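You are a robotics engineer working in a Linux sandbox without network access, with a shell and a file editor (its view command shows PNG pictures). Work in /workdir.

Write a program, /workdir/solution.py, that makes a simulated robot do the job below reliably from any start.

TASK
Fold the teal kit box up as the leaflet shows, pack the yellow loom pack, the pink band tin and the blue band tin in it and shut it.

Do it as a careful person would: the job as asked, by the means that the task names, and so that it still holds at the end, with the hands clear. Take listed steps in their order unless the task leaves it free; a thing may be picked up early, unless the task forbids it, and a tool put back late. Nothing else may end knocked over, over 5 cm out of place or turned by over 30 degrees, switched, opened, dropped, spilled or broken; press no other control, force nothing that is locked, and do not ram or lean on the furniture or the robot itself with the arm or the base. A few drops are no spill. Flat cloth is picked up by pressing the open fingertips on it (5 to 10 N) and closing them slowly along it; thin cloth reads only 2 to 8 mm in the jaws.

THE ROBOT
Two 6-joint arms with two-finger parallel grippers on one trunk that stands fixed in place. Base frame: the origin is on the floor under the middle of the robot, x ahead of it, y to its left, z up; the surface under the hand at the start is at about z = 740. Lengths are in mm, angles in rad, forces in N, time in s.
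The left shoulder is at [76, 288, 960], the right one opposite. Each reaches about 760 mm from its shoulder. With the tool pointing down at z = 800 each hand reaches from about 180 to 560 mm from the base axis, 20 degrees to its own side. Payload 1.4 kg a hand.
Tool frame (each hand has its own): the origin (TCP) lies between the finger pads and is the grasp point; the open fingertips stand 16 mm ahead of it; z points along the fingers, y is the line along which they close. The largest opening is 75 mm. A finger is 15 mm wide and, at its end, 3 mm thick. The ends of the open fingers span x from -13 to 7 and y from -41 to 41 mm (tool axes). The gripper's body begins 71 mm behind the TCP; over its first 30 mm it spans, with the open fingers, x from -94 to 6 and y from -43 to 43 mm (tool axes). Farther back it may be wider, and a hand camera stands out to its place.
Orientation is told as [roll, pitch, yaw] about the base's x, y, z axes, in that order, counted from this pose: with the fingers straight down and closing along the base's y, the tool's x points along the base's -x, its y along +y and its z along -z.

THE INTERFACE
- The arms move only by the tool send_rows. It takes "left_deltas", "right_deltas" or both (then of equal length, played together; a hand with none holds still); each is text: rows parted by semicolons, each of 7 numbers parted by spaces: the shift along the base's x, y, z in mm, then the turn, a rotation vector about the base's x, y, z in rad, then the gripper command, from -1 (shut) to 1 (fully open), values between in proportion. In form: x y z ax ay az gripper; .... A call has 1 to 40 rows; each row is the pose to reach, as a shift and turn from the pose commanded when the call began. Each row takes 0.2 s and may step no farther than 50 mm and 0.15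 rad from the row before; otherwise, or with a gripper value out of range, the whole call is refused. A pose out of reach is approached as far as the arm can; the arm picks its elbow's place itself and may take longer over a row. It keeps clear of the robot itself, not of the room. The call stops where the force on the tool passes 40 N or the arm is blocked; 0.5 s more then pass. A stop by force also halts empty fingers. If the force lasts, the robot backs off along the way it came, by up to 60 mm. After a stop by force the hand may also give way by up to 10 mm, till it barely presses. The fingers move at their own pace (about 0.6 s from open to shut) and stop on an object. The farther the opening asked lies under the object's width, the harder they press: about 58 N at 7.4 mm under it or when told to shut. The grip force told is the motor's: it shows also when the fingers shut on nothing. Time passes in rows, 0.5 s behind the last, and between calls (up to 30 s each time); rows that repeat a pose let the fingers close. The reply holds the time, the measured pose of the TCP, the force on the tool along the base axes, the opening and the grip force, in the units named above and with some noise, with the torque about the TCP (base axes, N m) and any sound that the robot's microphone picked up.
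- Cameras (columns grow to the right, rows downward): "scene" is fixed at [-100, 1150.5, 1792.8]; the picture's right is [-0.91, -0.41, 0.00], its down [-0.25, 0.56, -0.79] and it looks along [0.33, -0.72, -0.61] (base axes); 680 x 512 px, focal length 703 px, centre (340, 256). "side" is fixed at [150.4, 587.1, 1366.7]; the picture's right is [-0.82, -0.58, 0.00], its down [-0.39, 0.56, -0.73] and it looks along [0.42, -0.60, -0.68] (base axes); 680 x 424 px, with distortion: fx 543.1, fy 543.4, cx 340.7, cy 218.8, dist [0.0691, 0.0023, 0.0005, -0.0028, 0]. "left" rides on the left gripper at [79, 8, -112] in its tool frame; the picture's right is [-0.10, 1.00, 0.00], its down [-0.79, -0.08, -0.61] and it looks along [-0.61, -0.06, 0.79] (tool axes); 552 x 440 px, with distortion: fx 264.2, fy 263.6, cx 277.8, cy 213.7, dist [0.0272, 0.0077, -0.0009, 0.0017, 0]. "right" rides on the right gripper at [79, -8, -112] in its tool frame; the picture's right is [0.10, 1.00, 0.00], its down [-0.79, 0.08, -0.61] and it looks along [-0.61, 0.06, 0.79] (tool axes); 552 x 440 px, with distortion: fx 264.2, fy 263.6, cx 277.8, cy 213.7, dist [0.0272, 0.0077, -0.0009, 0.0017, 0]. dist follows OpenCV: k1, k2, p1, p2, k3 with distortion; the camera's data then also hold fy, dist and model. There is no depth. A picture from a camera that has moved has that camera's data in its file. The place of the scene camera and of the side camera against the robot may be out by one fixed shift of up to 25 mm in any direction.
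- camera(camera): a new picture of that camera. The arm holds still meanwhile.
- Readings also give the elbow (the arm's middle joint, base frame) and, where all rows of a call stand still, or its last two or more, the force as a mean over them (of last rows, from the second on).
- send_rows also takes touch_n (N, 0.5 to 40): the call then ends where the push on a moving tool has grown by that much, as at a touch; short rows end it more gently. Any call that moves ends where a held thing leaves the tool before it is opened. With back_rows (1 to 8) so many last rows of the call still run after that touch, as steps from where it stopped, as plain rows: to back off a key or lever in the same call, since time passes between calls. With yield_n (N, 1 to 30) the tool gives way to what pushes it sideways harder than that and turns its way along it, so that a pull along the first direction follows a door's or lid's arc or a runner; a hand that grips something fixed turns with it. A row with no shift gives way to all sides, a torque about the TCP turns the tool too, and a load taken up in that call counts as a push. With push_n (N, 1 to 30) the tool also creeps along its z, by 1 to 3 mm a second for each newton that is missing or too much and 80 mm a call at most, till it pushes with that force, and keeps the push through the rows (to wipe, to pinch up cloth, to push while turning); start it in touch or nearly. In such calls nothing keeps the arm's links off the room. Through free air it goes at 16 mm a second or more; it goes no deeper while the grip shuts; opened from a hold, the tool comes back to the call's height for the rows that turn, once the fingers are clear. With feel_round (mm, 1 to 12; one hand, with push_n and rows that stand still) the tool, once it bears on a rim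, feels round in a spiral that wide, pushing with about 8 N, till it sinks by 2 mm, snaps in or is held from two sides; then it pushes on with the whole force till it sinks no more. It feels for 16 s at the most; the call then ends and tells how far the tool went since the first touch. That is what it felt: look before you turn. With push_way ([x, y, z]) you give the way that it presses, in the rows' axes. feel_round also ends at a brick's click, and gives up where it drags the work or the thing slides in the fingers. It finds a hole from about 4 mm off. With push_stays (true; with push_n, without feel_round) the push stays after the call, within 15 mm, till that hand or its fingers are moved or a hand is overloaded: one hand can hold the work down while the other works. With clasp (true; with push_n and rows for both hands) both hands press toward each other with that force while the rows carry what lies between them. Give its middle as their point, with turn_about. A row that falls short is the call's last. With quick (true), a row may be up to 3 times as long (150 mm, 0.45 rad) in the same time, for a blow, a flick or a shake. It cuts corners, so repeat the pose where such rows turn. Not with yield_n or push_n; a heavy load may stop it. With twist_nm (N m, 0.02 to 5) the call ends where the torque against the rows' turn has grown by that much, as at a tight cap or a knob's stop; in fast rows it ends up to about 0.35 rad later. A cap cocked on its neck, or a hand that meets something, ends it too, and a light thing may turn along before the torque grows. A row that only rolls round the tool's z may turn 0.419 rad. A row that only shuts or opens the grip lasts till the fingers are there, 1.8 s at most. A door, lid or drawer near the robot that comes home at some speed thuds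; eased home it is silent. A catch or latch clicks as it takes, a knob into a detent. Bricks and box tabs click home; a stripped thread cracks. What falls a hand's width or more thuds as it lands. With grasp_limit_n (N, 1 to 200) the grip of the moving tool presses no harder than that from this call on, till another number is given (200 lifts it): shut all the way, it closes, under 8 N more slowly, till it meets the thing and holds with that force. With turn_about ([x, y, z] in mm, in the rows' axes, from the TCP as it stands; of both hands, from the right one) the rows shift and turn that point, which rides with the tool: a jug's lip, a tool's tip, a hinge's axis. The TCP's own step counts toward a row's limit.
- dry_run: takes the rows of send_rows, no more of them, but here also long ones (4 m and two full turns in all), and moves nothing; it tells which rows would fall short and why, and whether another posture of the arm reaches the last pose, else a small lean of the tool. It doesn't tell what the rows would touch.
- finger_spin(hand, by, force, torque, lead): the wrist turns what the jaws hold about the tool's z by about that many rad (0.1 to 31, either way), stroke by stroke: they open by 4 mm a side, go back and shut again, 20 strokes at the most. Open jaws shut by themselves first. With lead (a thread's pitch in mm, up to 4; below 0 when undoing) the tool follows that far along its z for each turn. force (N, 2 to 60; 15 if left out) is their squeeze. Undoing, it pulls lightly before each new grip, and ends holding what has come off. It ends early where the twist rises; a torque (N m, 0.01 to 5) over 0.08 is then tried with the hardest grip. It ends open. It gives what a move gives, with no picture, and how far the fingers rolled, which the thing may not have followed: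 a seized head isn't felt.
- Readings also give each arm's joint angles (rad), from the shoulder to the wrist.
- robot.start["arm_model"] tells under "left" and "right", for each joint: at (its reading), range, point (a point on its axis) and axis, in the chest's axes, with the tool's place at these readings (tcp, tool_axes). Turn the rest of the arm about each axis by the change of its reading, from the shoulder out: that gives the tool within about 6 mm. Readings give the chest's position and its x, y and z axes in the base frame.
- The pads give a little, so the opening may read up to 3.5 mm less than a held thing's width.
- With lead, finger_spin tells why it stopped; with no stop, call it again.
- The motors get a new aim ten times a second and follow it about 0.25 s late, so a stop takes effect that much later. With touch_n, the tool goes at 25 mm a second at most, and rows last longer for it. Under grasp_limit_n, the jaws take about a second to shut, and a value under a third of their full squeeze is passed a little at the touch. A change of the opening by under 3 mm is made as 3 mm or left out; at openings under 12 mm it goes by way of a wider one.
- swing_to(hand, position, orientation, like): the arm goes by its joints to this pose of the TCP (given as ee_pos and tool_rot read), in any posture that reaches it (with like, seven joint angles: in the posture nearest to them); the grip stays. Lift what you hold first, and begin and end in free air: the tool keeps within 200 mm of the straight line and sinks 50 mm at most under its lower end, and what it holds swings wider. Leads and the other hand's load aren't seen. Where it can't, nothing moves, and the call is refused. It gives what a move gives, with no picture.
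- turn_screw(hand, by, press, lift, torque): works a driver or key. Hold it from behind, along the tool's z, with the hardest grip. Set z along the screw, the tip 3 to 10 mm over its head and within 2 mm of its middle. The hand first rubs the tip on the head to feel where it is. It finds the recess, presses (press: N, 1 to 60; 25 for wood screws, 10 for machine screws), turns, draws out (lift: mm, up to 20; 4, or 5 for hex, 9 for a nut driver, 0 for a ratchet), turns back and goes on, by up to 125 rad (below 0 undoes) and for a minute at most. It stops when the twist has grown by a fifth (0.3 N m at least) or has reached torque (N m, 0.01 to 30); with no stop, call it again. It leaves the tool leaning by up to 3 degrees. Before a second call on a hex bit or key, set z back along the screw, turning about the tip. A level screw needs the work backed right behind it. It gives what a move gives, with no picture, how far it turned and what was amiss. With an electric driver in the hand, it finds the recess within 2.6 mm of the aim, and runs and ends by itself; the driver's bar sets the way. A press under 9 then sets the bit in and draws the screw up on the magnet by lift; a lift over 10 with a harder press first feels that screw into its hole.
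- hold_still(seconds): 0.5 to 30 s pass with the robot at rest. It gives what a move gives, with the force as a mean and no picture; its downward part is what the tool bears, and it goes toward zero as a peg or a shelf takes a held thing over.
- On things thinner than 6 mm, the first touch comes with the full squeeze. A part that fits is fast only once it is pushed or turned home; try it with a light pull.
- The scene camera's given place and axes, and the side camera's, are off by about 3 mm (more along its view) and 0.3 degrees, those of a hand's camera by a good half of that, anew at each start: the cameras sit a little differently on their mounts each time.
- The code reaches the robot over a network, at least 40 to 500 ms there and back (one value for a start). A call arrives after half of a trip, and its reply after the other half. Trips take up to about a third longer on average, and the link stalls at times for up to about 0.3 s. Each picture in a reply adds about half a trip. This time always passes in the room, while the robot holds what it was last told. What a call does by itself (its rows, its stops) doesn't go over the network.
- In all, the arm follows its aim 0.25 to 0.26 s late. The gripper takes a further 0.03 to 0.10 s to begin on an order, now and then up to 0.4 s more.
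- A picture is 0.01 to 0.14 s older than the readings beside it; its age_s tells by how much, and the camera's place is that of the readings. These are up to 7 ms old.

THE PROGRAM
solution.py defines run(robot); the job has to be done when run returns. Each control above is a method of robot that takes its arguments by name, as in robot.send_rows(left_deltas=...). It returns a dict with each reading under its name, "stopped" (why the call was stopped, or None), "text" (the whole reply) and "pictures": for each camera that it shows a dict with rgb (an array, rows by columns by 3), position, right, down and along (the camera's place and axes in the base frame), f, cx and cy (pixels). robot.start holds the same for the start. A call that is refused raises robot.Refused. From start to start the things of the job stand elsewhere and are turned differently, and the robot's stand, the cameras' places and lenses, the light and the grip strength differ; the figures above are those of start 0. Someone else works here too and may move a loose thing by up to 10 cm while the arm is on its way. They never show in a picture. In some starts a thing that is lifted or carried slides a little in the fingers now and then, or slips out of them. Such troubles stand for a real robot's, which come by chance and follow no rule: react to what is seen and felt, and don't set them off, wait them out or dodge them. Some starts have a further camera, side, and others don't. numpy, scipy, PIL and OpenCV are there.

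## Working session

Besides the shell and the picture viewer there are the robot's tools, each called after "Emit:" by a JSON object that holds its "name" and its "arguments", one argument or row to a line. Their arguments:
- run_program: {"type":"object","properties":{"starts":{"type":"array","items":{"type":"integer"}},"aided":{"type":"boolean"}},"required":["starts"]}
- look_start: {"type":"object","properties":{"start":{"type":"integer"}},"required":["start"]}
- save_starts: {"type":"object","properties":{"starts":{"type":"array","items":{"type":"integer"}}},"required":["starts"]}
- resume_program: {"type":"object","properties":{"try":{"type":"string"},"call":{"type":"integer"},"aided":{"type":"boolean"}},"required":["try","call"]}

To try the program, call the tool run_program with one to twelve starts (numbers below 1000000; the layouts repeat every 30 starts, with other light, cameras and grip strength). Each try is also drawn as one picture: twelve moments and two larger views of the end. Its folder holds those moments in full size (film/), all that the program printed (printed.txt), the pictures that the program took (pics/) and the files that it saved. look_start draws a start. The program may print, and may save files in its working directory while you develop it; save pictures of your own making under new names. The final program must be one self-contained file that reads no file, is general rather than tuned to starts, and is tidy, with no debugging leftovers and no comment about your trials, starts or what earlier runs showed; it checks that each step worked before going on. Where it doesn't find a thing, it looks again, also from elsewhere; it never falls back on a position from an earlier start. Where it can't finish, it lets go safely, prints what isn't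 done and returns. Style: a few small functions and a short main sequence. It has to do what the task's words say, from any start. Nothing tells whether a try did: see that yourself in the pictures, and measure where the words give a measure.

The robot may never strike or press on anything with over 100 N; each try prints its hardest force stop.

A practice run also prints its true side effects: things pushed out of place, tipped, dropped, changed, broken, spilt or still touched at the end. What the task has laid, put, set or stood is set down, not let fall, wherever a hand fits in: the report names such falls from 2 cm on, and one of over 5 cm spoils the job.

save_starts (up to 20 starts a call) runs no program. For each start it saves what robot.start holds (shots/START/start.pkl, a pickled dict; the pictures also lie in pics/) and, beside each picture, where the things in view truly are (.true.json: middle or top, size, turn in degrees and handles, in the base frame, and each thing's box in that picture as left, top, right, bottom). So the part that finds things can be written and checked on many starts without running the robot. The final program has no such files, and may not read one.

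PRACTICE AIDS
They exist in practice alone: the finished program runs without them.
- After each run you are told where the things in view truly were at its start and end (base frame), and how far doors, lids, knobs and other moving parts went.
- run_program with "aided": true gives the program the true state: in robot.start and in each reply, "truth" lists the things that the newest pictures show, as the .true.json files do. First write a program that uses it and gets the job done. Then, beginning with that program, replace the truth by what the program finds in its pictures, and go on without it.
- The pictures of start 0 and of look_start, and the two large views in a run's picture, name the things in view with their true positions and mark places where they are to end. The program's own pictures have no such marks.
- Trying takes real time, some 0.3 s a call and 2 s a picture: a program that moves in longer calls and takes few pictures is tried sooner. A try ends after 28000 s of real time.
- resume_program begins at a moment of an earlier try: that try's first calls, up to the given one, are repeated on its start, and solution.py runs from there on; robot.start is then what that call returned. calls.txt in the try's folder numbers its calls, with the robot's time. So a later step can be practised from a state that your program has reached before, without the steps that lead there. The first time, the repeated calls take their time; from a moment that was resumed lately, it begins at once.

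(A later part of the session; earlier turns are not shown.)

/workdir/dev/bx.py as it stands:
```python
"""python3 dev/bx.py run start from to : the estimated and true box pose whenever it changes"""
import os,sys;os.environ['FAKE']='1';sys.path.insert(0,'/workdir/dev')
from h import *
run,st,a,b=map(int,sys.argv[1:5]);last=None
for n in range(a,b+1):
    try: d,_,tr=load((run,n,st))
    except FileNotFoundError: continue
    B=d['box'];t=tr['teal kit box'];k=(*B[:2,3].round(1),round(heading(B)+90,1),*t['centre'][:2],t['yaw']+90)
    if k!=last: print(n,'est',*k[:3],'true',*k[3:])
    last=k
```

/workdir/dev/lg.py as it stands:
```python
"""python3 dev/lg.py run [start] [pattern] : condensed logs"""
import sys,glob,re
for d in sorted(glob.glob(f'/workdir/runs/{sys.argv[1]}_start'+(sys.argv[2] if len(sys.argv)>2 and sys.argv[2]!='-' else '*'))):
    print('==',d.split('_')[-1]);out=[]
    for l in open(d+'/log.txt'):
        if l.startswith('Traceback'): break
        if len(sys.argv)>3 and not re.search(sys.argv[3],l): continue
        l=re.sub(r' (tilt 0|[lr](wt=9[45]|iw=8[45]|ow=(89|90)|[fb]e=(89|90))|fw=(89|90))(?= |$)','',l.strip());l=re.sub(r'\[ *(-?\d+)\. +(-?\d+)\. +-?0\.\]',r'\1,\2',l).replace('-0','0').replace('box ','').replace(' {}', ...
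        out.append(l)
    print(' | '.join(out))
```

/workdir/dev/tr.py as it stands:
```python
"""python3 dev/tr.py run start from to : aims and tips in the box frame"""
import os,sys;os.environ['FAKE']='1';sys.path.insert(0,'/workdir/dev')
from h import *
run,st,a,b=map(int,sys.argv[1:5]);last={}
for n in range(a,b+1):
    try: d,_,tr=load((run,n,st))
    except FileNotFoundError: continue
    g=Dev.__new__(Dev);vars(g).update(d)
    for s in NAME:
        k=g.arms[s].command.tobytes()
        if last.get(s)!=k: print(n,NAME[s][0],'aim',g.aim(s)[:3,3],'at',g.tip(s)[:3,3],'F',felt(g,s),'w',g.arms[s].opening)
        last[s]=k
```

Emit:
{"name": "run_program", "arguments": {
  "starts": [50,57,89,74,65,60,66,71],
  "aided": true
}}

```text
start 50: the program ran to its end; ended at 751 s after 582 calls; force stops 0; side effects: none; picture: runs/109_start50/film.png
truly, at the start (base frame, mm): teal kit box middle [298.0, 108.0, 741.0], turned -56.0 degrees; yellow loom pack middle [430.0, -170.0, 758.0], turned -65.0 degrees; teal kit box inside top [301.0, 110.0, 742.0], turned -56.0 degrees; pink band tin middle [294.0, -234.0, 757.0], turned -65.0 degrees; blue band tin middle [362.0, -202.0, 757.0], turned -65.0 degrees; party goods board middle [362.0, -202.0, 744.0], turned -65.0 degrees; teal kit box front wall middle [235.0, 65.0, 741.0], turned to 0.0 degrees (shut 90.0, open 0.0); teal kit box left front ear middle [177.0, 153.0, 741.0], turned to -0.0 degrees (shut 90.0, open 0.0); teal kit box left outer wall middle [236.0, 200.0, 741.0], turned to -0.0 degrees (shut 90.0, open 0.0); teal kit box right front ear middle [295.0, -21.0, 741.0], turned to -0.0 degrees (shut 90.0, open 0.0); teal kit box back wall middle [361.0, 150.0, 741.0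], turned to -0.0 degrees (shut 90.0, open 0.0); teal kit box right outer wall middle [360.0, 16.0, 741.0], turned to -0.0 degrees (shut 90.0, open 0.0); teal kit box left wall top middle [220.0, 222.0, 741.0], turned to -0.0 degrees (shut 90.0, open 0.0); teal kit box right wall top middle [375.0, -7.0, 741.0], turned to -0.0 degrees (shut 90.0, open 0.0); teal kit box left back ear middle [301.0, 237.0, 741.0], turned to 0.0 degrees (shut 90.0, open 0.0); teal kit box right inner wall middle [390.0, -29.0, 741.0], turned to -0.0 degrees (shut 90.0, open 0.0)
truly, at the end (base frame, mm): teal kit box middle [402.0, 64.0, 741.0], turned -90.0 degrees; yellow loom pack middle [395.0, 64.0, 752.0], turned 0.0 degrees; teal kit box inside top [406.0, 64.0, 742.0], turned -90.0 degrees; pink band tin middle [397.0, 109.0, 751.0], turned 83.0 degrees; blue band tin middle [399.0, 18.0, 751.0], turned 54.0 degrees; party goods board middle [362.0, -202.0, 744.0], turned -65.0 degrees; teal kit box left wall top middle [402.0, 148.0, 791.0], turned to 95.2 degrees (shut 90.0, open 0.0); teal kit box right wall top middle [402.0, -20.0, 791.0], turned to 90.1 degrees (shut 90.0, open 0.0); teal kit box left front ear middle [373.0, 148.0, 765.0], turned to 89.4 degrees (shut 90.0, open 0.0); teal kit box right front ear middle [372.0, -19.0, 765.0], turned to 89.4 degrees (shut 90.0, open 0.0); teal kit box left outer wall middle [402.0, 150.0, 766.0], turned to 89.5 degrees (shut 90.0, open 0.0); teal kit box right outer wall middle [402.0, -22.0, 766.0], turned to 89.5 degrees (shut 90.0, open 0.0); teal kit box left lid wing middle [401.0, 142.0, 773.0], turned to 90.2 degrees (shut 90.0, open 0.0); teal kit box left inner wall middle [402.0, 145.0, 766.0], turned to 84.0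 degrees (shut 90.0, open 0.0); teal kit box right lid wing middle [400.0, -12.0, 773.0], turned to 95.1 degrees (shut 90.0, open 0.0); teal kit box right inner wall middle [402.0, -17.0, 767.0], turned to 89.1 degrees (shut 90.0, open 0.0)
truly, parts that move: teal kit box front wall turns from 90 (shut) to 0 (open) degrees: 0 at the start, 0 to 90.4 on the way, 89.3 at the end; teal kit box left front ear turns from 90 (shut) to 0 (open) degrees: -0 at the start, -0 to 172 on the way, 89.4 at the end; teal kit box left outer wall turns from 90 (shut) to 0 (open) degrees: -0 at the start, -0.1 to 90.5 on the way, 89.5 at the end; teal kit box right front ear turns from 90 (shut) to 0 (open) degrees: -0 at the start, -1.1 to 156.1 on the way, 89.4 at the end; teal kit box back wall turns from 90 (shut) to 0 (open) degrees: -0 at the start, -0 to 163.9 on the way, 90.9 at the end; teal kit box right outer wall turns from 90 (shut) to 0 (open) degrees: -0 at the start, -0 to 90.6 on the way, 89.5 at the end; teal kit box left wall top turns from 90 (shut) to 0 (open) degrees: -0 at the start, -0.1 to 101.3 on the way, 95.2 at the end; teal kit box right wall top turns from 90 (shut) to 0 (open) degrees: -0 at the start, -0.4 to 90.2 on the way, 90.1 at the end
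finished
at fold_right_wing:62 look:40

start 57: the program ran to its end; ended at 933 s after 625 calls; force stops 0; side effects: none; picture: runs/109_start57/film.png
truly, at the start (base frame, mm): teal kit box middle [404.0, 126.0, 741.0], turned -92.0 degrees; yellow loom pack middle [371.0, -232.0, 758.0], turned 163.0 degrees; teal kit box inside top [408.0, 126.0, 742.0], turned -92.0 degrees; pink band tin middle [414.0, -88.0, 759.0], turned 163.0 degrees; blue band tin middle [393.0, -160.0, 759.0], turned 163.0 degrees; party goods board middle [393.0, -160.0, 745.0], turned 163.0 degrees; teal kit box front wall middle [328.0, 129.0, 741.0], turned to 0.0 degrees (shut 90.0, open 0.0); teal kit box left front ear middle [334.0, 235.0, 741.0], turned to -0.0 degrees (shut 90.0, open 0.0); teal kit box left outer wall middle [408.0, 237.0, 741.0], turned to -0.0 degrees (shut 90.0, open 0.0); teal kit box left wall top middle [409.0, 265.0, 741.0], turned to 0.0 degrees (shut 90.0, open 0.0); teal kit box back wall middle [480.0, 123.0, 741.0], turned to -0.0 degrees (shut 90.0, open 0.0); teal kit box right inner wall middle [397.0, -38.0, 741.0], turned to -0.1 degrees (shut 90.0, open 0.0); teal kit box left inner wall middle [410.0, 291.0, 741.0], turned to 0.0 degrees (shut 90.0, open 0.0); teal kit box left back ear middle [482.0, 229.0, 741.0], turned to 0.0 degrees (shut 90.0, open 0.0); teal kit box right front ear middle [325.0, 24.0, 741.0], turned to -0.0 degrees (shut 90.0, open 0.0); teal kit box right outer wall middle [399.0, 16.0, 741.0], turned to 0.0 degrees (shut 90.0, open 0.0)
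truly, at the end (base frame, mm): teal kit box middle [383.0, 165.0, 741.0], turned -107.0 degrees; yellow loom pack middle [382.0, 164.0, 752.0], turned 164.0 degrees; teal kit box inside top [387.0, 164.0, 742.0], turned -107.0 degrees; pink band tin middle [363.0, 118.0, 751.0], turned -89.0 degrees; blue band tin middle [392.0, -160.0, 757.0], turned 157.0 degrees; party goods board middle [396.0, -159.0, 744.0], turned 162.0 degrees; teal kit box right lid wing middle [434.0, 70.0, 840.0], turned to 94.1 degrees (shut 90.0, open 0.0); teal kit box right wall top middle [358.0, 85.0, 791.0], turned to 94.7 degrees (shut 90.0, open 0.0); teal kit box left front ear middle [380.0, 254.0, 765.0], turned to 89.4 degrees (shut 90.0, open 0.0); teal kit box left wall top middle [408.0, 245.0, 791.0], turned to 95.2 degrees (shut 90.0, open 0.0); teal kit box right outer wall middle [358.0, 83.0, 766.0], turned to 89.5 degrees (shut 90.0, open 0.0); teal kit box right inner wall middle [359.0, 88.0, 766.0], turned to 84.5 degrees (shut 90.0, open 0.0); teal kit box right back ear middle [386.0, 77.0, 765.0], turned to 89.4 degrees (shut 90.0, open 0.0); teal kit box right front ear middle [330.0, 94.0, 765.0], turned to 89.4 degrees (shut 90.0, open 0.0); teal kit box left outer wall middle [409.0, 247.0, 766.0], turned to 89.5 degrees (shut 90.0, open 0.0); teal kit box left inner wall middle [407.0, 242.0, 766.0], turned to 84.0 degrees (shut 90.0, open 0.0)
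truly, parts that move: teal kit box front wall turns from 90 (shut) to 0 (open) degrees: 0 at the start, 0 to 90.3 on the way, 89.4 at the end; teal kit box left front ear turns from 90 (shut) to 0 (open) degrees: -0 at the start, -0.1 to 172 on the way, 89.4 at the end; teal kit box left outer wall turns from 90 (shut) to 0 (open) degrees: -0 at the start, -0.1 to 90.5 on the way, 89.5 at the end; teal kit box left wall top turns from 90 (shut) to 0 (open) degrees: 0 at the start, -0.3 to 100.8 on the way, 95.2 at the end; teal kit box back wall turns from 90 (shut) to 0 (open) degrees: -0 at the start, -0 to 165.5 on the way, 89.3 at the end; teal kit box right inner wall turns from 90 (shut) to 0 (open) degrees: -0.1 at the start, -0.1 to 99.5 on the way, 84.5 at the end; teal kit box left inner wall turns from 90 (shut) to 0 (open) degrees: 0 at the start, 0 to 102.6 on the way, 84 at the end; teal kit box left back ear turns from 90 (shut) to 0 (open) degrees: 0 at the start, -73.4 to 172 on the way, 89.4 at the end
NOT DONE pack the blue band tin
at fold_right_wing:62 look:40
Trying to pack the blue band tin: something is in the way of the blue band tin
at pack:83 put:140 set_down:124
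Trying to pack the blue band tin: something is in the way of the blue band tin
at pack:83 put:140 set_down:124
Trying to pack the blue band tin: something is in the way of the blue band tin
at pack:83 put:140 set_down:124
Trying to pack the blue band tin: something is in the way of the blue band tin
at pack:83 put:140 set_down:124

start 89: the program ran to its end; ended at 513 s after 407 calls; force stops 0; side effects: none; picture: runs/109_start89/film.png
truly, at the start (base frame, mm): teal kit box middle [345.0, 20.0, 741.0], turned -99.0 degrees; yellow loom pack middle [407.0, -291.0, 758.0], turned -46.0 degrees; teal kit box inside top [349.0, 19.0, 742.0], turned -99.0 degrees; pink band tin middle [300.0, -395.0, 757.0], turned -46.0 degrees; blue band tin middle [354.0, -343.0, 757.0], turned -46.0 degrees; teal kit box right front ear middle [255.0, -72.0, 741.0], turned to -0.0 degrees (shut 90.0, open 0.0); teal kit box front wall middle [270.0, 32.0, 741.0], turned to 0.0 degrees (shut 90.0, open 0.0); teal kit box right outer wall middle [327.0, -90.0, 741.0], turned to -0.0 degrees (shut 90.0, open 0.0); teal kit box right wall top middle [323.0, -116.0, 741.0], turned to -0.0 degrees (shut 90.0, open 0.0); teal kit box right inner wall middle [319.0, -143.0, 741.0], turned to -0.0 degrees (shut 90.0, open 0.0); teal kit box right back ear middle [402.0, -96.0, 741.0], turned to 0.0 degrees (shut 90.0, open 0.0); teal kit box back wall middle [420.0, 8.0, 741.0], turned to -0.0 degrees (shut 90.0, open 0.0); teal kit box left front ear middle [288.0, 136.0, 741.0], turned to -0.0 degrees (shut 90.0, open 0.0); teal kit box left outer wall middle [362.0, 130.0, 741.0], turned to -0.0 degrees (shut 90.0, open 0.0); party goods board middle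 [354.0, -343.0, 744.0], turned -46.0 degrees; teal kit box left wall top middle [366.0, 157.0, 741.0], turned to -0.0 degrees (shut 90.0, open 0.0)
truly, at the end (base frame, mm): teal kit box middle [377.0, 65.0, 741.0], turned -86.0 degrees; yellow loom pack middle [407.0, -291.0, 758.0], turned -46.0 degrees; teal kit box inside top [381.0, 65.0, 742.0], turned -86.0 degrees; pink band tin middle [300.0, -395.0, 757.0], turned -46.0 degrees; blue band tin middle [354.0, -343.0, 757.0], turned -46.0 degrees; teal kit box left lid wing middle [408.0, 145.0, 844.0], turned to 91.7 degrees (shut 90.0, open 0.0); teal kit box left wall top middle [371.0, 149.0, 791.0], turned to 94.9 degrees (shut 90.0, open 0.0); party goods board middle [354.0, -343.0, 744.0], turned -46.0 degrees; teal kit box right lid wing middle [439.0, -26.0, 842.0], turned to -0.4 degrees (shut 90.0, open 0.0); teal kit box right wall top middle [383.0, -18.0, 791.0], turned to 94.4 degrees (shut 90.0, open 0.0); teal kit box left front ear middle [342.0, 146.0, 764.0], turned to 89.4 degrees (shut 90.0, open 0.0); teal kit box left outer wall middle [371.0, 151.0, 766.0], turned to 89.5 degrees (shut 90.0, open 0.0); teal kit box right front ear middle [354.0, -20.0, 764.0], turned to 89.4 degrees (shut 90.0, open 0.0); teal kit box left inner wall middle [371.0, 146.0, 766.0], turned to 84.2 degrees (shut 90.0, open 0.0); teal kit box right outer wall middle [383.0, -21.0, 766.0], turned to 89.5 degrees (shut 90.0, open 0.0); teal kit box left back ear middle [400.0, 151.0, 764.0], turned to 89.4 degrees (shut 90.0, open 0.0)
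truly, parts that move: teal kit box right front ear turns from 90 (shut) to 0 (open) degrees: -0 at the start, -0 to 172 on the way, 89.4 at the end; teal kit box front wall turns from 90 (shut) to 0 (open) degrees: 0 at the start, 0 to 90.5 on the way, 90.4 at the end; teal kit box right outer wall turns from 90 (shut) to 0 (open) degrees: -0 at the start, -0 to 90.5 on the way, 89.5 at the end; teal kit box right wall top turns from 90 (shut) to 0 (open) degrees: -0 at the start, -0.4 to 100.5 on the way, 94.4 at the end; teal kit box right inner wall turns from 90 (shut) to 0 (open) degrees: -0 at the start, -0 to 103 on the way, 84.8 at the end; teal kit box right back ear turns from 90 (shut) to 0 (open) degrees: 0 at the start, -57 to 172 on the way, 89.4 at the end; teal kit box back wall turns from 90 (shut) to 0 (open) degrees: -0 at the start, -0 to 161.3 on the way, 90.3 at the end; teal kit box left front ear turns from 90 (shut) to 0 (open) degrees: -0 at the start, -0 to 172 on the way, 89.4 at the end
NOT DONE fold the lid's right wing
at fold_right_wing:62 look:40
at look:40
at look:40
at look:40

start 74: the program ran to its end; ended at 655 s after 408 calls; force stops 0; side effects: none; picture: runs/109_start74/film.png
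truly, at the start (base frame, mm): teal kit box middle [351.0, 238.0, 741.0], turned -121.0 degrees; yellow loom pack middle [446.0, -214.0, 758.0], turned -146.0 degrees; teal kit box inside top [354.0, 236.0, 742.0], turned -121.0 degrees; pink band tin middle [362.0, -90.0, 757.0], turned -146.0 degrees; blue band tin middle [404.0, -152.0, 757.0], turned -146.0 degrees; teal kit box front wall middle [285.0, 276.0, 741.0], turned to 0.0 degrees (shut 90.0, open 0.0); teal kit box right outer wall middle [294.0, 142.0, 741.0], turned to -0.0 degrees (shut 90.0, open 0.0); party goods board middle [404.0, -152.0, 744.0], turned -146.0 degrees; teal kit box back wall middle [416.0, 199.0, 741.0], turned to -0.0 degrees (shut 90.0, open 0.0); teal kit box right front ear middle [233.0, 185.0, 741.0], turned to -0.0 degrees (shut 90.0, open 0.0); teal kit box right wall top middle [280.0, 119.0, 741.0], turned to -0.0 degrees (shut 90.0, open 0.0); teal kit box right back ear middle [361.0, 109.0, 741.0], turned to 0.0 degrees (shut 90.0, open 0.0); teal kit box left outer wall middle [407.0, 333.0, 741.0], turned to -0.0 degrees (shut 90.0, open 0.0); teal kit box right inner wall middle [266.0, 96.0, 741.0], turned to -0.0 degrees (shut 90.0, open 0.0); teal kit box left front ear middle [340.0, 366.0, 741.0], turned to -0.0 degrees (shut 90.0, open 0.0); teal kit box left back ear middle [468.0, 290.0, 741.0], turned to 0.0 degrees (shut 90.0, open 0.0)
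truly, at the end (base frame, mm): teal kit box middle [383.0, 76.0, 741.0], turned -85.0 degrees; yellow loom pack middle [446.0, -214.0, 758.0], turned -146.0 degrees; teal kit box inside top [387.0, 76.0, 742.0], turned -85.0 degrees; pink band tin middle [362.0, -90.0, 757.0], turned -146.0 degrees; blue band tin middle [404.0, -152.0, 757.0], turned -146.0 degrees; party goods board middle [404.0, -152.0, 744.0], turned -146.0 degrees; teal kit box left lid wing middle [413.0, 155.0, 844.0], turned to 94.9 degrees (shut 90.0, open 0.0); teal kit box right lid wing middle [445.0, -15.0, 843.0], turned to -1.0 degrees (shut 90.0, open 0.0); teal kit box left wall top middle [377.0, 159.0, 791.0], turned to 94.4 degrees (shut 90.0, open 0.0); teal kit box right wall top middle [390.0, -8.0, 791.0], turned to 91.4 degrees (shut 90.0, open 0.0); teal kit box left front ear middle [348.0, 157.0, 764.0], turned to 89.4 degrees (shut 90.0, open 0.0); teal kit box left outer wall middle [376.0, 162.0, 766.0], turned to 89.5 degrees (shut 90.0, open 0.0); teal kit box right front ear middle [361.0, -10.0, 764.0], turned to 89.4 degrees (shut 90.0, open 0.0); teal kit box left inner wall middle [377.0, 157.0, 766.0], turned to 84.8 degrees (shut 90.0, open 0.0); teal kit box right outer wall middle [390.0, -10.0, 766.0], turned to 89.5 degrees (shut 90.0, open 0.0); teal kit box right inner wall middle [390.0, -5.0, 767.0], turned to 87.8 degrees (shut 90.0, open 0.0)
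truly, parts that move: teal kit box front wall turns from 90 (shut) to 0 (open) degrees: 0 at the start, 0 to 90.6 on the way, 90.6 at the end; teal kit box right outer wall turns from 90 (shut) to 0 (open) degrees: -0 at the start, -0 to 90.5 on the way, 89.5 at the end; teal kit box back wall turns from 90 (shut) to 0 (open) degrees: -0 at the start, -0 to 165.1 on the way, 90.4 at the end; teal kit box right front ear turns from 90 (shut) to 0 (open) degrees: -0 at the start, -0 to 172 on the way, 89.4 at the end; teal kit box right wall top turns from 90 (shut) to 0 (open) degrees: -0 at the start, -0.5 to 100.3 on the way, 91.4 at the end; teal kit box right back ear turns from 90 (shut) to 0 (open) degrees: 0 at the start, -73.2 to 170.5 on the way, 89.4 at the end; teal kit box left outer wall turns from 90 (shut) to 0 (open) degrees: -0 at the start, -0 to 90.5 on the way, 89.5 at the end; teal kit box right inner wall turns from 90 (shut) to 0 (open) degrees: -0 at the start, -0 to 103.8 on the way, 87.8 at the end
NOT DONE fold the lid's right wing
at fold_right_wing:62 look:40
at look:40
at look:40
at look:40

start 65: the program ran to its end; ended at 562 s after 428 calls; force stops 0; side effects: none; picture: runs/109_start65/film.png
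truly, at the start (base frame, mm): teal kit box middle [448.0, 177.0, 741.0], turned -78.0 degrees; yellow loom pack middle [628.0, -120.0, 758.0], turned -20.0 degrees; teal kit box inside top [452.0, 178.0, 742.0], turned -78.0 degrees; pink band tin middle [577.0, -261.0, 757.0], turned -20.0 degrees; blue band tin middle [602.0, -190.0, 757.0], turned -20.0 degrees; teal kit box front wall middle [374.0, 162.0, 741.0], turned to 0.0 degrees (shut 90.0, open 0.0); teal kit box right front ear middle [396.0, 59.0, 741.0], turned to -0.0 degrees (shut 90.0, open 0.0); teal kit box left front ear middle [354.0, 265.0, 741.0], turned to -0.0 degrees (shut 90.0, open 0.0); teal kit box right outer wall middle [470.0, 68.0, 741.0], turned to -0.0 degrees (shut 90.0, open 0.0); teal kit box right wall top middle [475.0, 41.0, 741.0], turned to -0.0 degrees (shut 90.0, open 0.0); teal kit box left outer wall middle [426.0, 286.0, 741.0], turned to -0.0 degrees (shut 90.0, open 0.0); teal kit box right inner wall middle [481.0, 15.0, 741.0], turned to -0.0 degrees (shut 90.0, open 0.0); teal kit box left wall top middle [420.0, 312.0, 741.0], turned to -0.0 degrees (shut 90.0, open 0.0); teal kit box back wall middle [522.0, 192.0, 741.0], turned to -0.0 degrees (shut 90.0, open 0.0); teal kit box left inner wall middle [415.0, 339.0, 741.0], turned to -0.0 degrees (shut 90.0, open 0.0); teal kit box right back ear middle [542.0, 88.0, 741.0], turned to 0.0 degrees (shut 90.0, open 0.0)
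truly, at the end (base frame, mm): teal kit box middle [373.0, 63.0, 741.0], turned -86.0 degrees; yellow loom pack middle [628.0, -120.0, 758.0], turned -20.0 degrees; teal kit box inside top [377.0, 63.0, 742.0], turned -86.0 degrees; pink band tin middle [577.0, -261.0, 757.0], turned -20.0 degrees; blue band tin middle [602.0, -190.0, 757.0], turned -20.0 degrees; teal kit box left lid wing middle [404.0, 142.0, 844.0], turned to 92.9 degrees (shut 90.0, open 0.0); teal kit box left wall top middle [368.0, 147.0, 791.0], turned to 95.3 degrees (shut 90.0, open 0.0); teal kit box right lid wing middle [434.0, -29.0, 843.0], turned to 0.1 degrees (shut 90.0, open 0.0); teal kit box right wall top middle [379.0, -20.0, 791.0], turned to 91.8 degrees (shut 90.0, open 0.0); teal kit box left front ear middle [339.0, 144.0, 764.0], turned to 89.4 degrees (shut 90.0, open 0.0); teal kit box left outer wall middle [367.0, 149.0, 766.0], turned to 89.5 degrees (shut 90.0, open 0.0); teal kit box left inner wall middle [368.0, 144.0, 766.0], turned to 83.9 degrees (shut 90.0, open 0.0); teal kit box right front ear middle [350.0, -22.0, 764.0], turned to 89.4 degrees (shut 90.0, open 0.0); teal kit box right outer wall middle [379.0, -23.0, 766.0], turned to 89.5 degrees (shut 90.0, open 0.0); teal kit box left back ear middle [397.0, 149.0, 764.0], turned to 89.4 degrees (shut 90.0, open 0.0); teal kit box right inner wall middle [379.0, -18.0, 767.0], turned to 87.3 degrees (shut 90.0, open 0.0)
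truly, parts that move: teal kit box front wall turns from 90 (shut) to 0 (open) degrees: 0 at the start, -0.1 to 90.5 on the way, 90.2 at the end; teal kit box right front ear turns from 90 (shut) to 0 (open) degrees: -0 at the start, -0 to 172 on the way, 89.4 at the end; teal kit box left front ear turns from 90 (shut) to 0 (open) degrees: -0 at the start, -0.1 to 172 on the way, 89.4 at the end; teal kit box right outer wall turns from 90 (shut) to 0 (open) degrees: -0 at the start, -0 to 90.5 on the way, 89.5 at the end; teal kit box right wall top turns from 90 (shut) to 0 (open) degrees: -0 at the start, -0.4 to 100.5 on the way, 91.8 at the end; teal kit box left outer wall turns from 90 (shut) to 0 (open) degrees: -0 at the start, -0 to 90.5 on the way, 89.5 at the end; teal kit box right inner wall turns from 90 (shut) to 0 (open) degrees: -0 at the start, -0 to 104.3 on the way, 87.3 at the end; teal kit box left wall top turns from 90 (shut) to 0 (open) degrees: -0 at the start, -0 to 100.5 on the way, 95.3 at the end
NOT DONE fold the lid's right wing
at fold_right_wing:62 look:40
at look:40
at look:40
at look:40

start 60: the program ran to its end; ended at 594 s after 463 calls; force stops 0; side effects: none; picture: runs/109_start60/film.png
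truly, at the start (base frame, mm): teal kit box middle [397.0, 58.0, 741.0], turned -69.0 degrees; yellow loom pack middle [430.0, -267.0, 759.0], turned -157.0 degrees; teal kit box inside top [401.0, 59.0, 742.0], turned -69.0 degrees; pink band tin middle [371.0, -130.0, 759.0], turned -157.0 degrees; blue band tin middle [401.0, -199.0, 759.0], turned -157.0 degrees; teal kit box front wall middle [326.0, 31.0, 741.0], turned to 0.0 degrees (shut 90.0, open 0.0); teal kit box left front ear middle [290.0, 129.0, 741.0], turned to 0.0 degrees (shut 90.0, open 0.0); party goods board middle [401.0, -198.0, 745.0], turned -157.0 degrees; teal kit box right front ear middle [365.0, -67.0, 741.0], turned to -0.1 degrees (shut 90.0, open 0.0); teal kit box left outer wall middle [357.0, 161.0, 741.0], turned to -0.0 degrees (shut 90.0, open 0.0); teal kit box left wall top middle [347.0, 187.0, 741.0], turned to 0.0 degrees (shut 90.0, open 0.0); teal kit box left inner wall middle [338.0, 212.0, 741.0], turned to 0.0 degrees (shut 90.0, open 0.0); teal kit box right outer wall middle [437.0, -46.0, 741.0], turned to -0.1 degrees (shut 90.0, open 0.0); teal kit box back wall middle [468.0, 85.0, 741.0], turned to -0.1 degrees (shut 90.0, open 0.0); teal kit box right inner wall middle [456.0, -96.0, 741.0], turned to -0.0 degrees (shut 90.0, open 0.0); teal kit box right wall top middle [446.0, -71.0, 741.0], turned to -0.0 degrees (shut 90.0, open 0.0)
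truly, at the end (base frame, mm): teal kit box middle [385.0, 81.0, 741.0], turned -87.0 degrees; yellow loom pack middle [430.0, -266.0, 758.0], turned -156.0 degrees; teal kit box inside top [389.0, 81.0, 742.0], turned -87.0 degrees; pink band tin middle [368.0, -130.0, 757.0], turned -156.0 degrees; blue band tin middle [399.0, -198.0, 757.0], turned -156.0 degrees; party goods board middle [399.0, -198.0, 744.0], turned -156.0 degrees; teal kit box left inner wall middle [379.0, 205.0, 794.0], turned to 51.2 degrees (shut 90.0, open 0.0); teal kit box left wall top middle [379.0, 211.0, 769.0], turned to 25.3 degrees (shut 90.0, open 0.0); teal kit box right lid wing middle [447.0, -12.0, 842.0], turned to -1.1 degrees (shut 90.0, open 0.0); teal kit box right wall top middle [389.0, -3.0, 791.0], turned to 94.7 degrees (shut 90.0, open 0.0); teal kit box left lid wing middle [426.0, 175.0, 843.0], turned to 40.2 degrees (shut 90.0, open 0.0); teal kit box right front ear middle [360.0, -4.0, 765.0], turned to 89.4 degrees (shut 90.0, open 0.0); teal kit box right outer wall middle [389.0, -5.0, 766.0], turned to 89.4 degrees (shut 90.0, open 0.0); teal kit box right inner wall middle [389.0, 0.0, 766.0], turned to 84.5 degrees (shut 90.0, open 0.0); teal kit box left outer wall middle [380.0, 189.0, 754.0], turned to 30.6 degrees (shut 90.0, open 0.0); teal kit box left front ear middle [351.0, 163.0, 765.0], turned to 91.3 degrees (shut 90.0, open 0.0)
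truly, parts that move: teal kit box front wall turns from 90 (shut) to 0 (open) degrees: 0 at the start, 0 to 91.5 on the way, 89.1 at the end; teal kit box left front ear turns from 90 (shut) to 0 (open) degrees: 0 at the start, 0 to 172 on the way, 91.3 at the end; teal kit box right front ear turns from 90 (shut) to 0 (open) degrees: -0.1 at the start, -0.1 to 172 on the way, 89.4 at the end; teal kit box left outer wall turns from 90 (shut) to 0 (open) degrees: -0 at the start, -0.1 to 89.4 on the way, 30.6 at the end; teal kit box left wall top turns from 90 (shut) to 0 (open) degrees: 0 at the start, -0.4 to 46 on the way, 25.3 at the end; teal kit box left inner wall turns from 90 (shut) to 0 (open) degrees: 0 at the start, 0 to 109.8 on the way, 51.2 at the end; teal kit box right outer wall turns from 90 (shut) to 0 (open) degrees: -0.1 at the start, -0.1 to 90.6 on the way, 89.4 at the end; teal kit box back wall turns from 90 (shut) to 0 (open) degrees: -0.1 at the start, -0.1 to 164.8 on the way, 87.8 at the end
NOT DONE fold and lock the left side
Trying to fold and lock the left side: the move was stopped: stopped in row 13 (left hand): the held thing left the tool; the commanded pose is now th
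at make_side:49 roll_side:48
Trying to fold and lock the left side: a side wall did not roll over
at make_side:49 roll_side:53
Trying to fold and lock the left side: a side wall did not roll over
at make_side:49 roll_side:53
Trying to fold and lock the left side: a side wall did not roll over
at make_side:49 roll_side:53

start 66: the program ran to its end; ended at 639 s after 455 calls; force stops 0; side effects: none; picture: runs/109_start66/film.png
truly, at the start (base frame, mm): teal kit box middle [297.0, 91.0, 741.0], turned -100.0 degrees; yellow loom pack middle [249.0, -148.0, 760.0], turned 22.0 degrees; teal kit box inside top [301.0, 90.0, 742.0], turned -100.0 degrees; pink band tin middle [305.0, -287.0, 758.0], turned 22.0 degrees; blue band tin middle [277.0, -218.0, 759.0], turned 22.0 degrees; party goods board middle [277.0, -217.0, 745.0], turned 22.0 degrees; teal kit box right outer wall middle [278.0, -18.0, 741.0], turned to 0.1 degrees (shut 90.0, open 0.0); teal kit box right front ear middle [206.0, -1.0, 741.0], turned to 0.0 degrees (shut 90.0, open 0.0); teal kit box right wall top middle [274.0, -45.0, 741.0], turned to -0.1 degrees (shut 90.0, open 0.0); teal kit box front wall middle [222.0, 104.0, 741.0], turned to -0.0 degrees (shut 90.0, open 0.0); teal kit box right back ear middle [353.0, -25.0, 741.0], turned to 0.0 degrees (shut 90.0, open 0.0); teal kit box right inner wall middle [269.0, -72.0, 741.0], turned to -0.1 degrees (shut 90.0, open 0.0); teal kit box back wall middle [372.0, 78.0, 741.0], turned to 0.0 degrees (shut 90.0, open 0.0); teal kit box right lid wing middle [431.0, -29.0, 741.0], turned to 0.0 degrees (shut 90.0, open 0.0); teal kit box lid middle [446.0, 66.0, 741.0], turned to -0.0 degrees (shut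 90.0, open 0.0); teal kit box left outer wall middle [316.0, 200.0, 741.0], turned to -0.0 degrees (shut 90.0, open 0.0)
truly, at the end (base frame, mm): teal kit box middle [381.0, 57.0, 741.0], turned -86.0 degrees; yellow loom pack middle [250.0, -148.0, 758.0], turned 22.0 degrees; teal kit box inside top [385.0, 57.0, 742.0], turned -86.0 degrees; pink band tin middle [305.0, -287.0, 757.0], turned 22.0 degrees; blue band tin middle [278.0, -217.0, 757.0], turned 22.0 degrees; party goods board middle [277.0, -217.0, 744.0], turned 22.0 degrees; teal kit box left lid wing middle [413.0, 135.0, 844.0], turned to 95.0 degrees (shut 90.0, open 0.0); teal kit box left wall top middle [375.0, 141.0, 791.0], turned to 95.3 degrees (shut 90.0, open 0.0); teal kit box right lid wing middle [443.0, -35.0, 842.0], turned to -0.5 degrees (shut 90.0, open 0.0); teal kit box right wall top middle [387.0, -27.0, 791.0], turned to 92.8 degrees (shut 90.0, open 0.0); teal kit box left front ear middle [346.0, 138.0, 764.0], turned to 89.4 degrees (shut 90.0, open 0.0); teal kit box left outer wall middle [375.0, 143.0, 766.0], turned to 89.5 degrees (shut 90.0, open 0.0); teal kit box right front ear middle [358.0, -28.0, 764.0], turned to 89.4 degrees (shut 90.0, open 0.0); teal kit box left inner wall middle [375.0, 138.0, 766.0], turned to 83.9 degrees (shut 90.0, open 0.0); teal kit box right outer wall middle [387.0, -29.0, 766.0], turned to 89.5 degrees (shut 90.0, open 0.0); teal kit box right inner wall middle [387.0, -24.0, 766.0], turned to 86.4 degrees (shut 90.0, open 0.0)
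truly, parts that move: teal kit box right outer wall turns from 90 (shut) to 0 (open) degrees: 0.1 at the start, 0 to 90.5 on the way, 89.5 at the end; teal kit box right front ear turns from 90 (shut) to 0 (open) degrees: 0 at the start, 0 to 172 on the way, 89.4 at the end; teal kit box right wall top turns from 90 (shut) to 0 (open) degrees: -0.1 at the start, -0.4 to 100.5 on the way, 92.8 at the end; teal kit box front wall turns from 90 (shut) to 0 (open) degrees: -0 at the start, -0 to 90.6 on the way, 90.6 at the end; teal kit box right back ear turns from 90 (shut) to 0 (open) degrees: 0 at the start, -57.1 to 172 on the way, 89.4 at the end; teal kit box right inner wall turns from 90 (shut) to 0 (open) degrees: -0.1 at the start, -0.1 to 103.3 on the way, 86.4 at the end; teal kit box back wall turns from 90 (shut) to 0 (open) degrees: 0 at the start, 0 to 161 on the way, 90 at the end; teal kit box right lid wing turns from 90 (shut) to 0 (open) degrees: 0 at the start, -0.6 to 0.2 on the way, -0.5 at the end
NOT DONE fold the lid's right wing
at fold_right_wing:62 look:40
at look:40
at look:40
at look:40

start 71: the program ran to its end; ended at 577 s after 458 calls; force stops 0; side effects: none; picture: runs/109_start71/film.png
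truly, at the start (base frame, mm): teal kit box middle [436.0, 145.0, 741.0], turned -78.0 degrees; yellow loom pack middle [426.0, -85.0, 760.0], turned 16.0 degrees; teal kit box inside top [440.0, 145.0, 742.0], turned -78.0 degrees; pink band tin middle [467.0, -229.0, 758.0], turned 16.0 degrees; blue band tin middle [447.0, -157.0, 759.0], turned 16.0 degrees; party goods board middle [447.0, -157.0, 745.0], turned 16.0 degrees; teal kit box front wall middle [362.0, 128.0, 741.0], turned to 0.0 degrees (shut 90.0, open 0.0); teal kit box right front ear middle [385.0, 26.0, 741.0], turned to -0.0 degrees (shut 90.0, open 0.0); teal kit box left front ear middle [340.0, 232.0, 741.0], turned to -0.0 degrees (shut 90.0, open 0.0); teal kit box right inner wall middle [471.0, -17.0, 741.0], turned to -0.0 degrees (shut 90.0, open 0.0); teal kit box right wall top middle [465.0, 9.0, 741.0], turned to -0.1 degrees (shut 90.0, open 0.0); teal kit box left outer wall middle [412.0, 253.0, 741.0], turned to -0.0 degrees (shut 90.0, open 0.0); teal kit box right outer wall middle [459.0, 36.0, 741.0], turned to 0.0 degrees (shut 90.0, open 0.0); teal kit box left wall top middle [406.0, 280.0, 741.0], turned to -0.0 degrees (shut 90.0, open 0.0); teal kit box left inner wall middle [400.0, 306.0, 741.0], turned to -0.0 degrees (shut 90.0, open 0.0); teal kit box back wall middle [510.0, 161.0, 741.0], turned to -0.0 degrees (shut 90.0, open 0.0)
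truly, at the end (base frame, mm): teal kit box middle [381.0, 90.0, 741.0], turned -89.0 degrees; yellow loom pack middle [426.0, -85.0, 758.0], turned 16.0 degrees; teal kit box inside top [385.0, 90.0, 742.0], turned -89.0 degrees; pink band tin middle [467.0, -229.0, 757.0], turned 16.0 degrees; blue band tin middle [447.0, -157.0, 757.0], turned 16.0 degrees; teal kit box left lid wing middle [416.0, 168.0, 844.0], turned to 91.4 degrees (shut 90.0, open 0.0); party goods board middle [447.0, -157.0, 744.0], turned 16.0 degrees; teal kit box left wall top middle [379.0, 173.0, 791.0], turned to 95.3 degrees (shut 90.0, open 0.0); teal kit box right lid wing middle [420.0, 16.0, 844.0], turned to 97.7 degrees (shut 90.0, open 0.0); teal kit box right wall top middle [383.0, 6.0, 791.0], turned to 90.6 degrees (shut 90.0, open 0.0); teal kit box left front ear middle [350.0, 173.0, 764.0], turned to 89.4 degrees (shut 90.0, open 0.0); teal kit box left outer wall middle [379.0, 176.0, 766.0], turned to 89.5 degrees (shut 90.0, open 0.0); teal kit box left inner wall middle [380.0, 171.0, 766.0], turned to 83.9 degrees (shut 90.0, open 0.0); teal kit box right outer wall middle [384.0, 4.0, 766.0], turned to 89.4 degrees (shut 90.0, open 0.0); teal kit box right inner wall middle [383.0, 9.0, 767.0], turned to 88.5 degrees (shut 90.0, open 0.0); teal kit box left back ear middle [408.0, 174.0, 764.0], turned to 89.4 degrees (shut 90.0, open 0.0)
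truly, parts that move: teal kit box front wall turns from 90 (shut) to 0 (open) degrees: 0 at the start, 0 to 90.4 on the way, 89.7 at the end; teal kit box right front ear turns from 90 (shut) to 0 (open) degrees: -0 at the start, -0 to 172 on the way, 89.4 at the end; teal kit box left front ear turns from 90 (shut) to 0 (open) degrees: -0 at the start, -0 to 172 on the way, 89.4 at the end; teal kit box right inner wall turns from 90 (shut) to 0 (open) degrees: -0 at the start, -0.1 to 103.3 on the way, 88.5 at the end; teal kit box right wall top turns from 90 (shut) to 0 (open) degrees: -0.1 at the start, -0.4 to 100.7 on the way, 90.6 at the end; teal kit box left outer wall turns from 90 (shut) to 0 (open) degrees: -0 at the start, -0 to 90.5 on the way, 89.5 at the end; teal kit box right outer wall turns from 90 (shut) to 0 (open) degrees: 0 at the start, -0.2 to 90.5 on the way, 89.4 at the end; teal kit box left wall top turns from 90 (shut) to 0 (open) degrees: -0 at the start, -0 to 100.5 on the way, 95.3 at the end
NOT DONE fold the lid's right wing
Trying to fold the lid's right wing: the move was stopped: stopped in row 6 (right hand): the held thing left the tool; the commanded pose is now the 
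at fold_right_wing:66 crease_wing:33
at look:40
at look:40
at look:40
```

```bash
cd /workdir && for s in 50 57 89 74 65 60 66 71; do echo -n "$s: "; grep -o "agreeing [0-9]*\|#[0-9]*" runs/109_start$s/log.txt | sed 's/agreeing //' | tr '\n' ' '; echo; done; python3 dev/lg.py 109 57 | sed 's/.*#8/#8/' | cut -c1-3000; python3 dev/lg.py 109 60 | sed 's/.*#6/#6/' | cut -c1-1800;  python3 dev/lg.py 109 71 | sed 's/.*#8/#8/' | cut -c1-800
```

```text
50: #0 279 #1 #2 302 305 305 229 #3 193 #4 244 #5 198 #6 202 226 #7 #8 295 114 101 116 117 #9 254 #10 261 #11 265 #12 253 #13 345 219 451 
57: #0 316 #1 372 359 #2 342 255 #3 166 #4 227 #5 211 #6 203 199 #7 #8 256 106 105 119 110 118 #9 257 #10 251 #11 249 #12 229 430 411 421 
89: #0 342 #1 #2 333 290 #3 206 #4 260 #5 241 #6 199 237 #7 #8 292 105 107 99 112 98 105 109 111 
74: #0 328 #1 #2 321 323 278 #3 168 #4 226 #5 152 #6 183 204 #7 #8 271 104 86 105 89 111 92 107 90 
65: #0 369 #1 #2 325 268 #3 248 #4 257 #5 205 #6 177 222 #7 #8 285 103 108 104 110 101 107 107 108 
60: #0 317 #1 365 356 #2 339 267 #3 176 #4 221 #5 202 #6 169 220 282 281 291 291 265 226 
66: #0 269 #1 283 300 #2 298 301 274 #3 205 #4 253 #5 188 #6 197 216 #7 #8 288 110 96 109 98 107 94 105 94 
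71: #0 345 #1 377 #2 316 265 #3 203 #4 225 #5 176 #6 189 181 #7 #8 227 106 116 98 112 95 110 115 107 
== start57
#8 | agreeing 256 -1 [371] 0,0 0 l=-5 llw=95 | agreeing 106agreeing 105Trying to fold the lids right wing: the is not seen clearly | at fold_right_wing:62 look:40 | agreeing 119 1 [394] 0,-15 -2 bw=90 l=-5 llw=95 | agreeing 110agreeing 118 1 [408] -1,-17 -2 bw=90 l=-5 llw=95 | [416] > crease_wing 1 | [425] 0,-9 -2 bw=89 llw=95 rlw=94 | [425] #9 | agreeing 257 1 {l: -57} [438] 1,0 0 bw=89 l=-47 rlw=94 tf=74 | [438] #10 | agreeing 251 1 [441] 1,-1 0 bw=89 l=-47 rlw=94 tf=74 | [441] > take yellow loom pack | yell 0.85 [456] > put yellow loom pack | yell 0.81 in at [0.3 1.7] -177 [469] #11 | agreeing 249 1 [472] 1,-1 0 bw=89 l=-47 rlw=94 tf=74 | [472] > take pink band tin | pink 0.61 [487] > put pink band tin | pink 0.5 in at [-48.6   6.6] 87 [500] #12 | agreeing 229 1 [503] 0,2 0 rlw=94 tf=74 | [503] > take blue band tin | blue 0.54 [518] > put blue band tin | Trying to pack the blue band tin: something is in the way of the blue band tin | at pack:83 put:140 set_down:124 | agreeing 430 -1 [537] -1,1 0 bw=89 l=-46 llw=95 tf=74 | [545] > put blue band tin | Trying to pack the blue band tin: something is in the way of the blue band tin | at pack:83 put:140 set_down:124 | agreeing 411 -1 [564] -1,1 0 bw=89 l=-46 llw=95 tf=74 | [572] > put blue band tin | Trying to pack the blue band tin: something is in the way of the blue band tin | at pack:83 put:140 set_down:124 | agreeing 421 -1 [591] -1,1 0 bw=89 l=-46 llw=95 tf=74 | [599] > put blue band tin | Trying to pack the blue band tin: something is in the way of the blue band tin | at pack:83 put:140 set_down:124 | Not done: pack the blue band tin
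== start60
#6 | agreeing 169 1 [308] 1,2 0 lfe=25 llw=37 | agreeing 220 -1 [319] 2,0 0 bw=86 llw=37 rbe=-35 | [331] > roll_side -1 | ! 343 stopped in row 13 (left hand): the held thing left the tool; the commanded pose is now the measured one | Trying to fold and lock the left side: the move was stopped: stopped in row 13 (left hand): the held thing left the tool; the commanded pose is now the measured one | at make_side:49 roll_side:48 | agreeing 282 -1 {low: 48} [354] [0.  0.  1.] 0 tilt 1 bw=73 liw=57 llw=52 lwt=30 rbe=-24 | agreeing 281 -1 [365] [0. 0. 1.] 0 tilt 1 bw=73 liw=57 llw=52 lwt=30 rbe=-26 | [365] > roll_side -1 | Trying to fold and lock the left side: a side wall did not roll over | at make_side:49 roll_side:53 | agreeing 291 -1 {low: 49} [390] -1,0 -1 bw=88 liw=74 llw=40 rbe=-36 | agreeing 291 -1 [401] 0,0 0 bw=88 liw=74 llw=40 rbe=-36 | [401] > roll_side -1 | Trying to fold and lock the left side: a side wall did not roll over | at make_side:49 roll_side:53 | agreeing 265 -1 {low: 41} [426] -1,0 0 bw=88 l=-3 liw=78 llw=40 rbe=-36 | agreeing 226 -1 [437] [0. 0. 1.] 0 bw=88 liw=78 llw=40 rbe=-36 | [437] > roll_side -1 | Trying to fold and lock the left side: a side wall did not roll over | at make_side:49 roll_side:53 | Not done: fold and lock the left side
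== start71
#8 | agreeing 227 -1 [382] 1,1 0 l=-3 llw=91 riw=88 rwt=91 | agreeing 106agreeing 116 1 [396] 3,1 1 bw=90 l=-3 llw=91 rwt=91 | [404] > crease_wing 1 | ! 410 stopped in row 6 (right hand): the held thing left the tool; the commanded pose is now the measured one | Trying to fold the lids right wing: the move was stopped: stopped in row 6 (right hand): the held thing left the tool; the commanded pose is now the measured one | at fold_right_wing:66 crease_wing:33 | agreeing 98agreeing 112Trying to fold the lids right wing: the is not seen clearly | at look:40 | agreeing 95agreeing 110Trying to fold the lids right wing: the is not seen clearly | at look:40 | agreeing 115agreeing 107Trying to fold the lids right wing: the is not seen clearly | at look:40 | Not done: fold the lids right wing
```

```bash
cd /workdir && python3 dev/bx.py 109 57 490 600; python3 dev/tr.py 109 57 516 526 | grep " r "; python3 dev/lg.py 109 60 | sed 's/.*#4/#4/;s/#6.*//' | cut -c1-1000; python3 dev/pm.py 109:57:500 109:57:503 109:57:537 109:60:262 109:60:290 109:60:319
```

```text
491 est 366.4 76.1 3.4 true 365.0 78.0 4.0
500 est 366.4 76.1 3.4 true 383.0 165.0 -17.0
503 est 383.1 162.7 -17.5 true 383.0 165.0 -17.0
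537 est 382.9 161.3 -17.4 true 383.0 165.0 -17.0
564 est 383.1 161.4 -17.5 true 383.0 165.0 -17.0
591 est 383.1 161.5 -17.5 true 383.0 165.0 -17.0
516 r aim [306.7 110.4  11. ] at [308.7 109.9  11. ] F [-0.1 -0.1 -0.2] w 41.0
518 r aim [306.7 110.4  56. ] at [308.2 109.9  52.9] F [ 0.  -0.   1.8] w 41.0
520 r aim [46.   3.  68.5] at [45.8  0.2 66.8] F [-0.1  0.3  0.5] w 40.6
522 r aim [46.   3.  34.5] at [48.5  1.3 27.3] F [-0.   0.2  2. ] w 40.6
524 r aim [46.   3.   4.5] at [47.5  1.5 22.8] F [-1.8  0.7 -7.7] w 40.6
526 r aim [ 53.8   3.  129.3] at [ 55.8   2.5 124.2] F [ 2.8 -0.8 -0.5] w 40.6
== start60
#4 | agreeing 221 -1 {bw: 96} [242] -3,0 -1 bw=97 fw=18 lbe=-31 lfe=25 llw=37 | [242] #5 | agreeing 202 1 [261] -1,-2 0 bw=95 lbe=-31 lfe=25 llw=37 | [273] > roll_side 1 | ! 289 heard: click | [292] 1,-2 0 fw=88 lfe=25 rbe=-35 | [292] > lock_side 1 | [301] 1,-2 0 bw=86 fw=88 lbe=-32 lfe=25 llw=37 | [301] 
```

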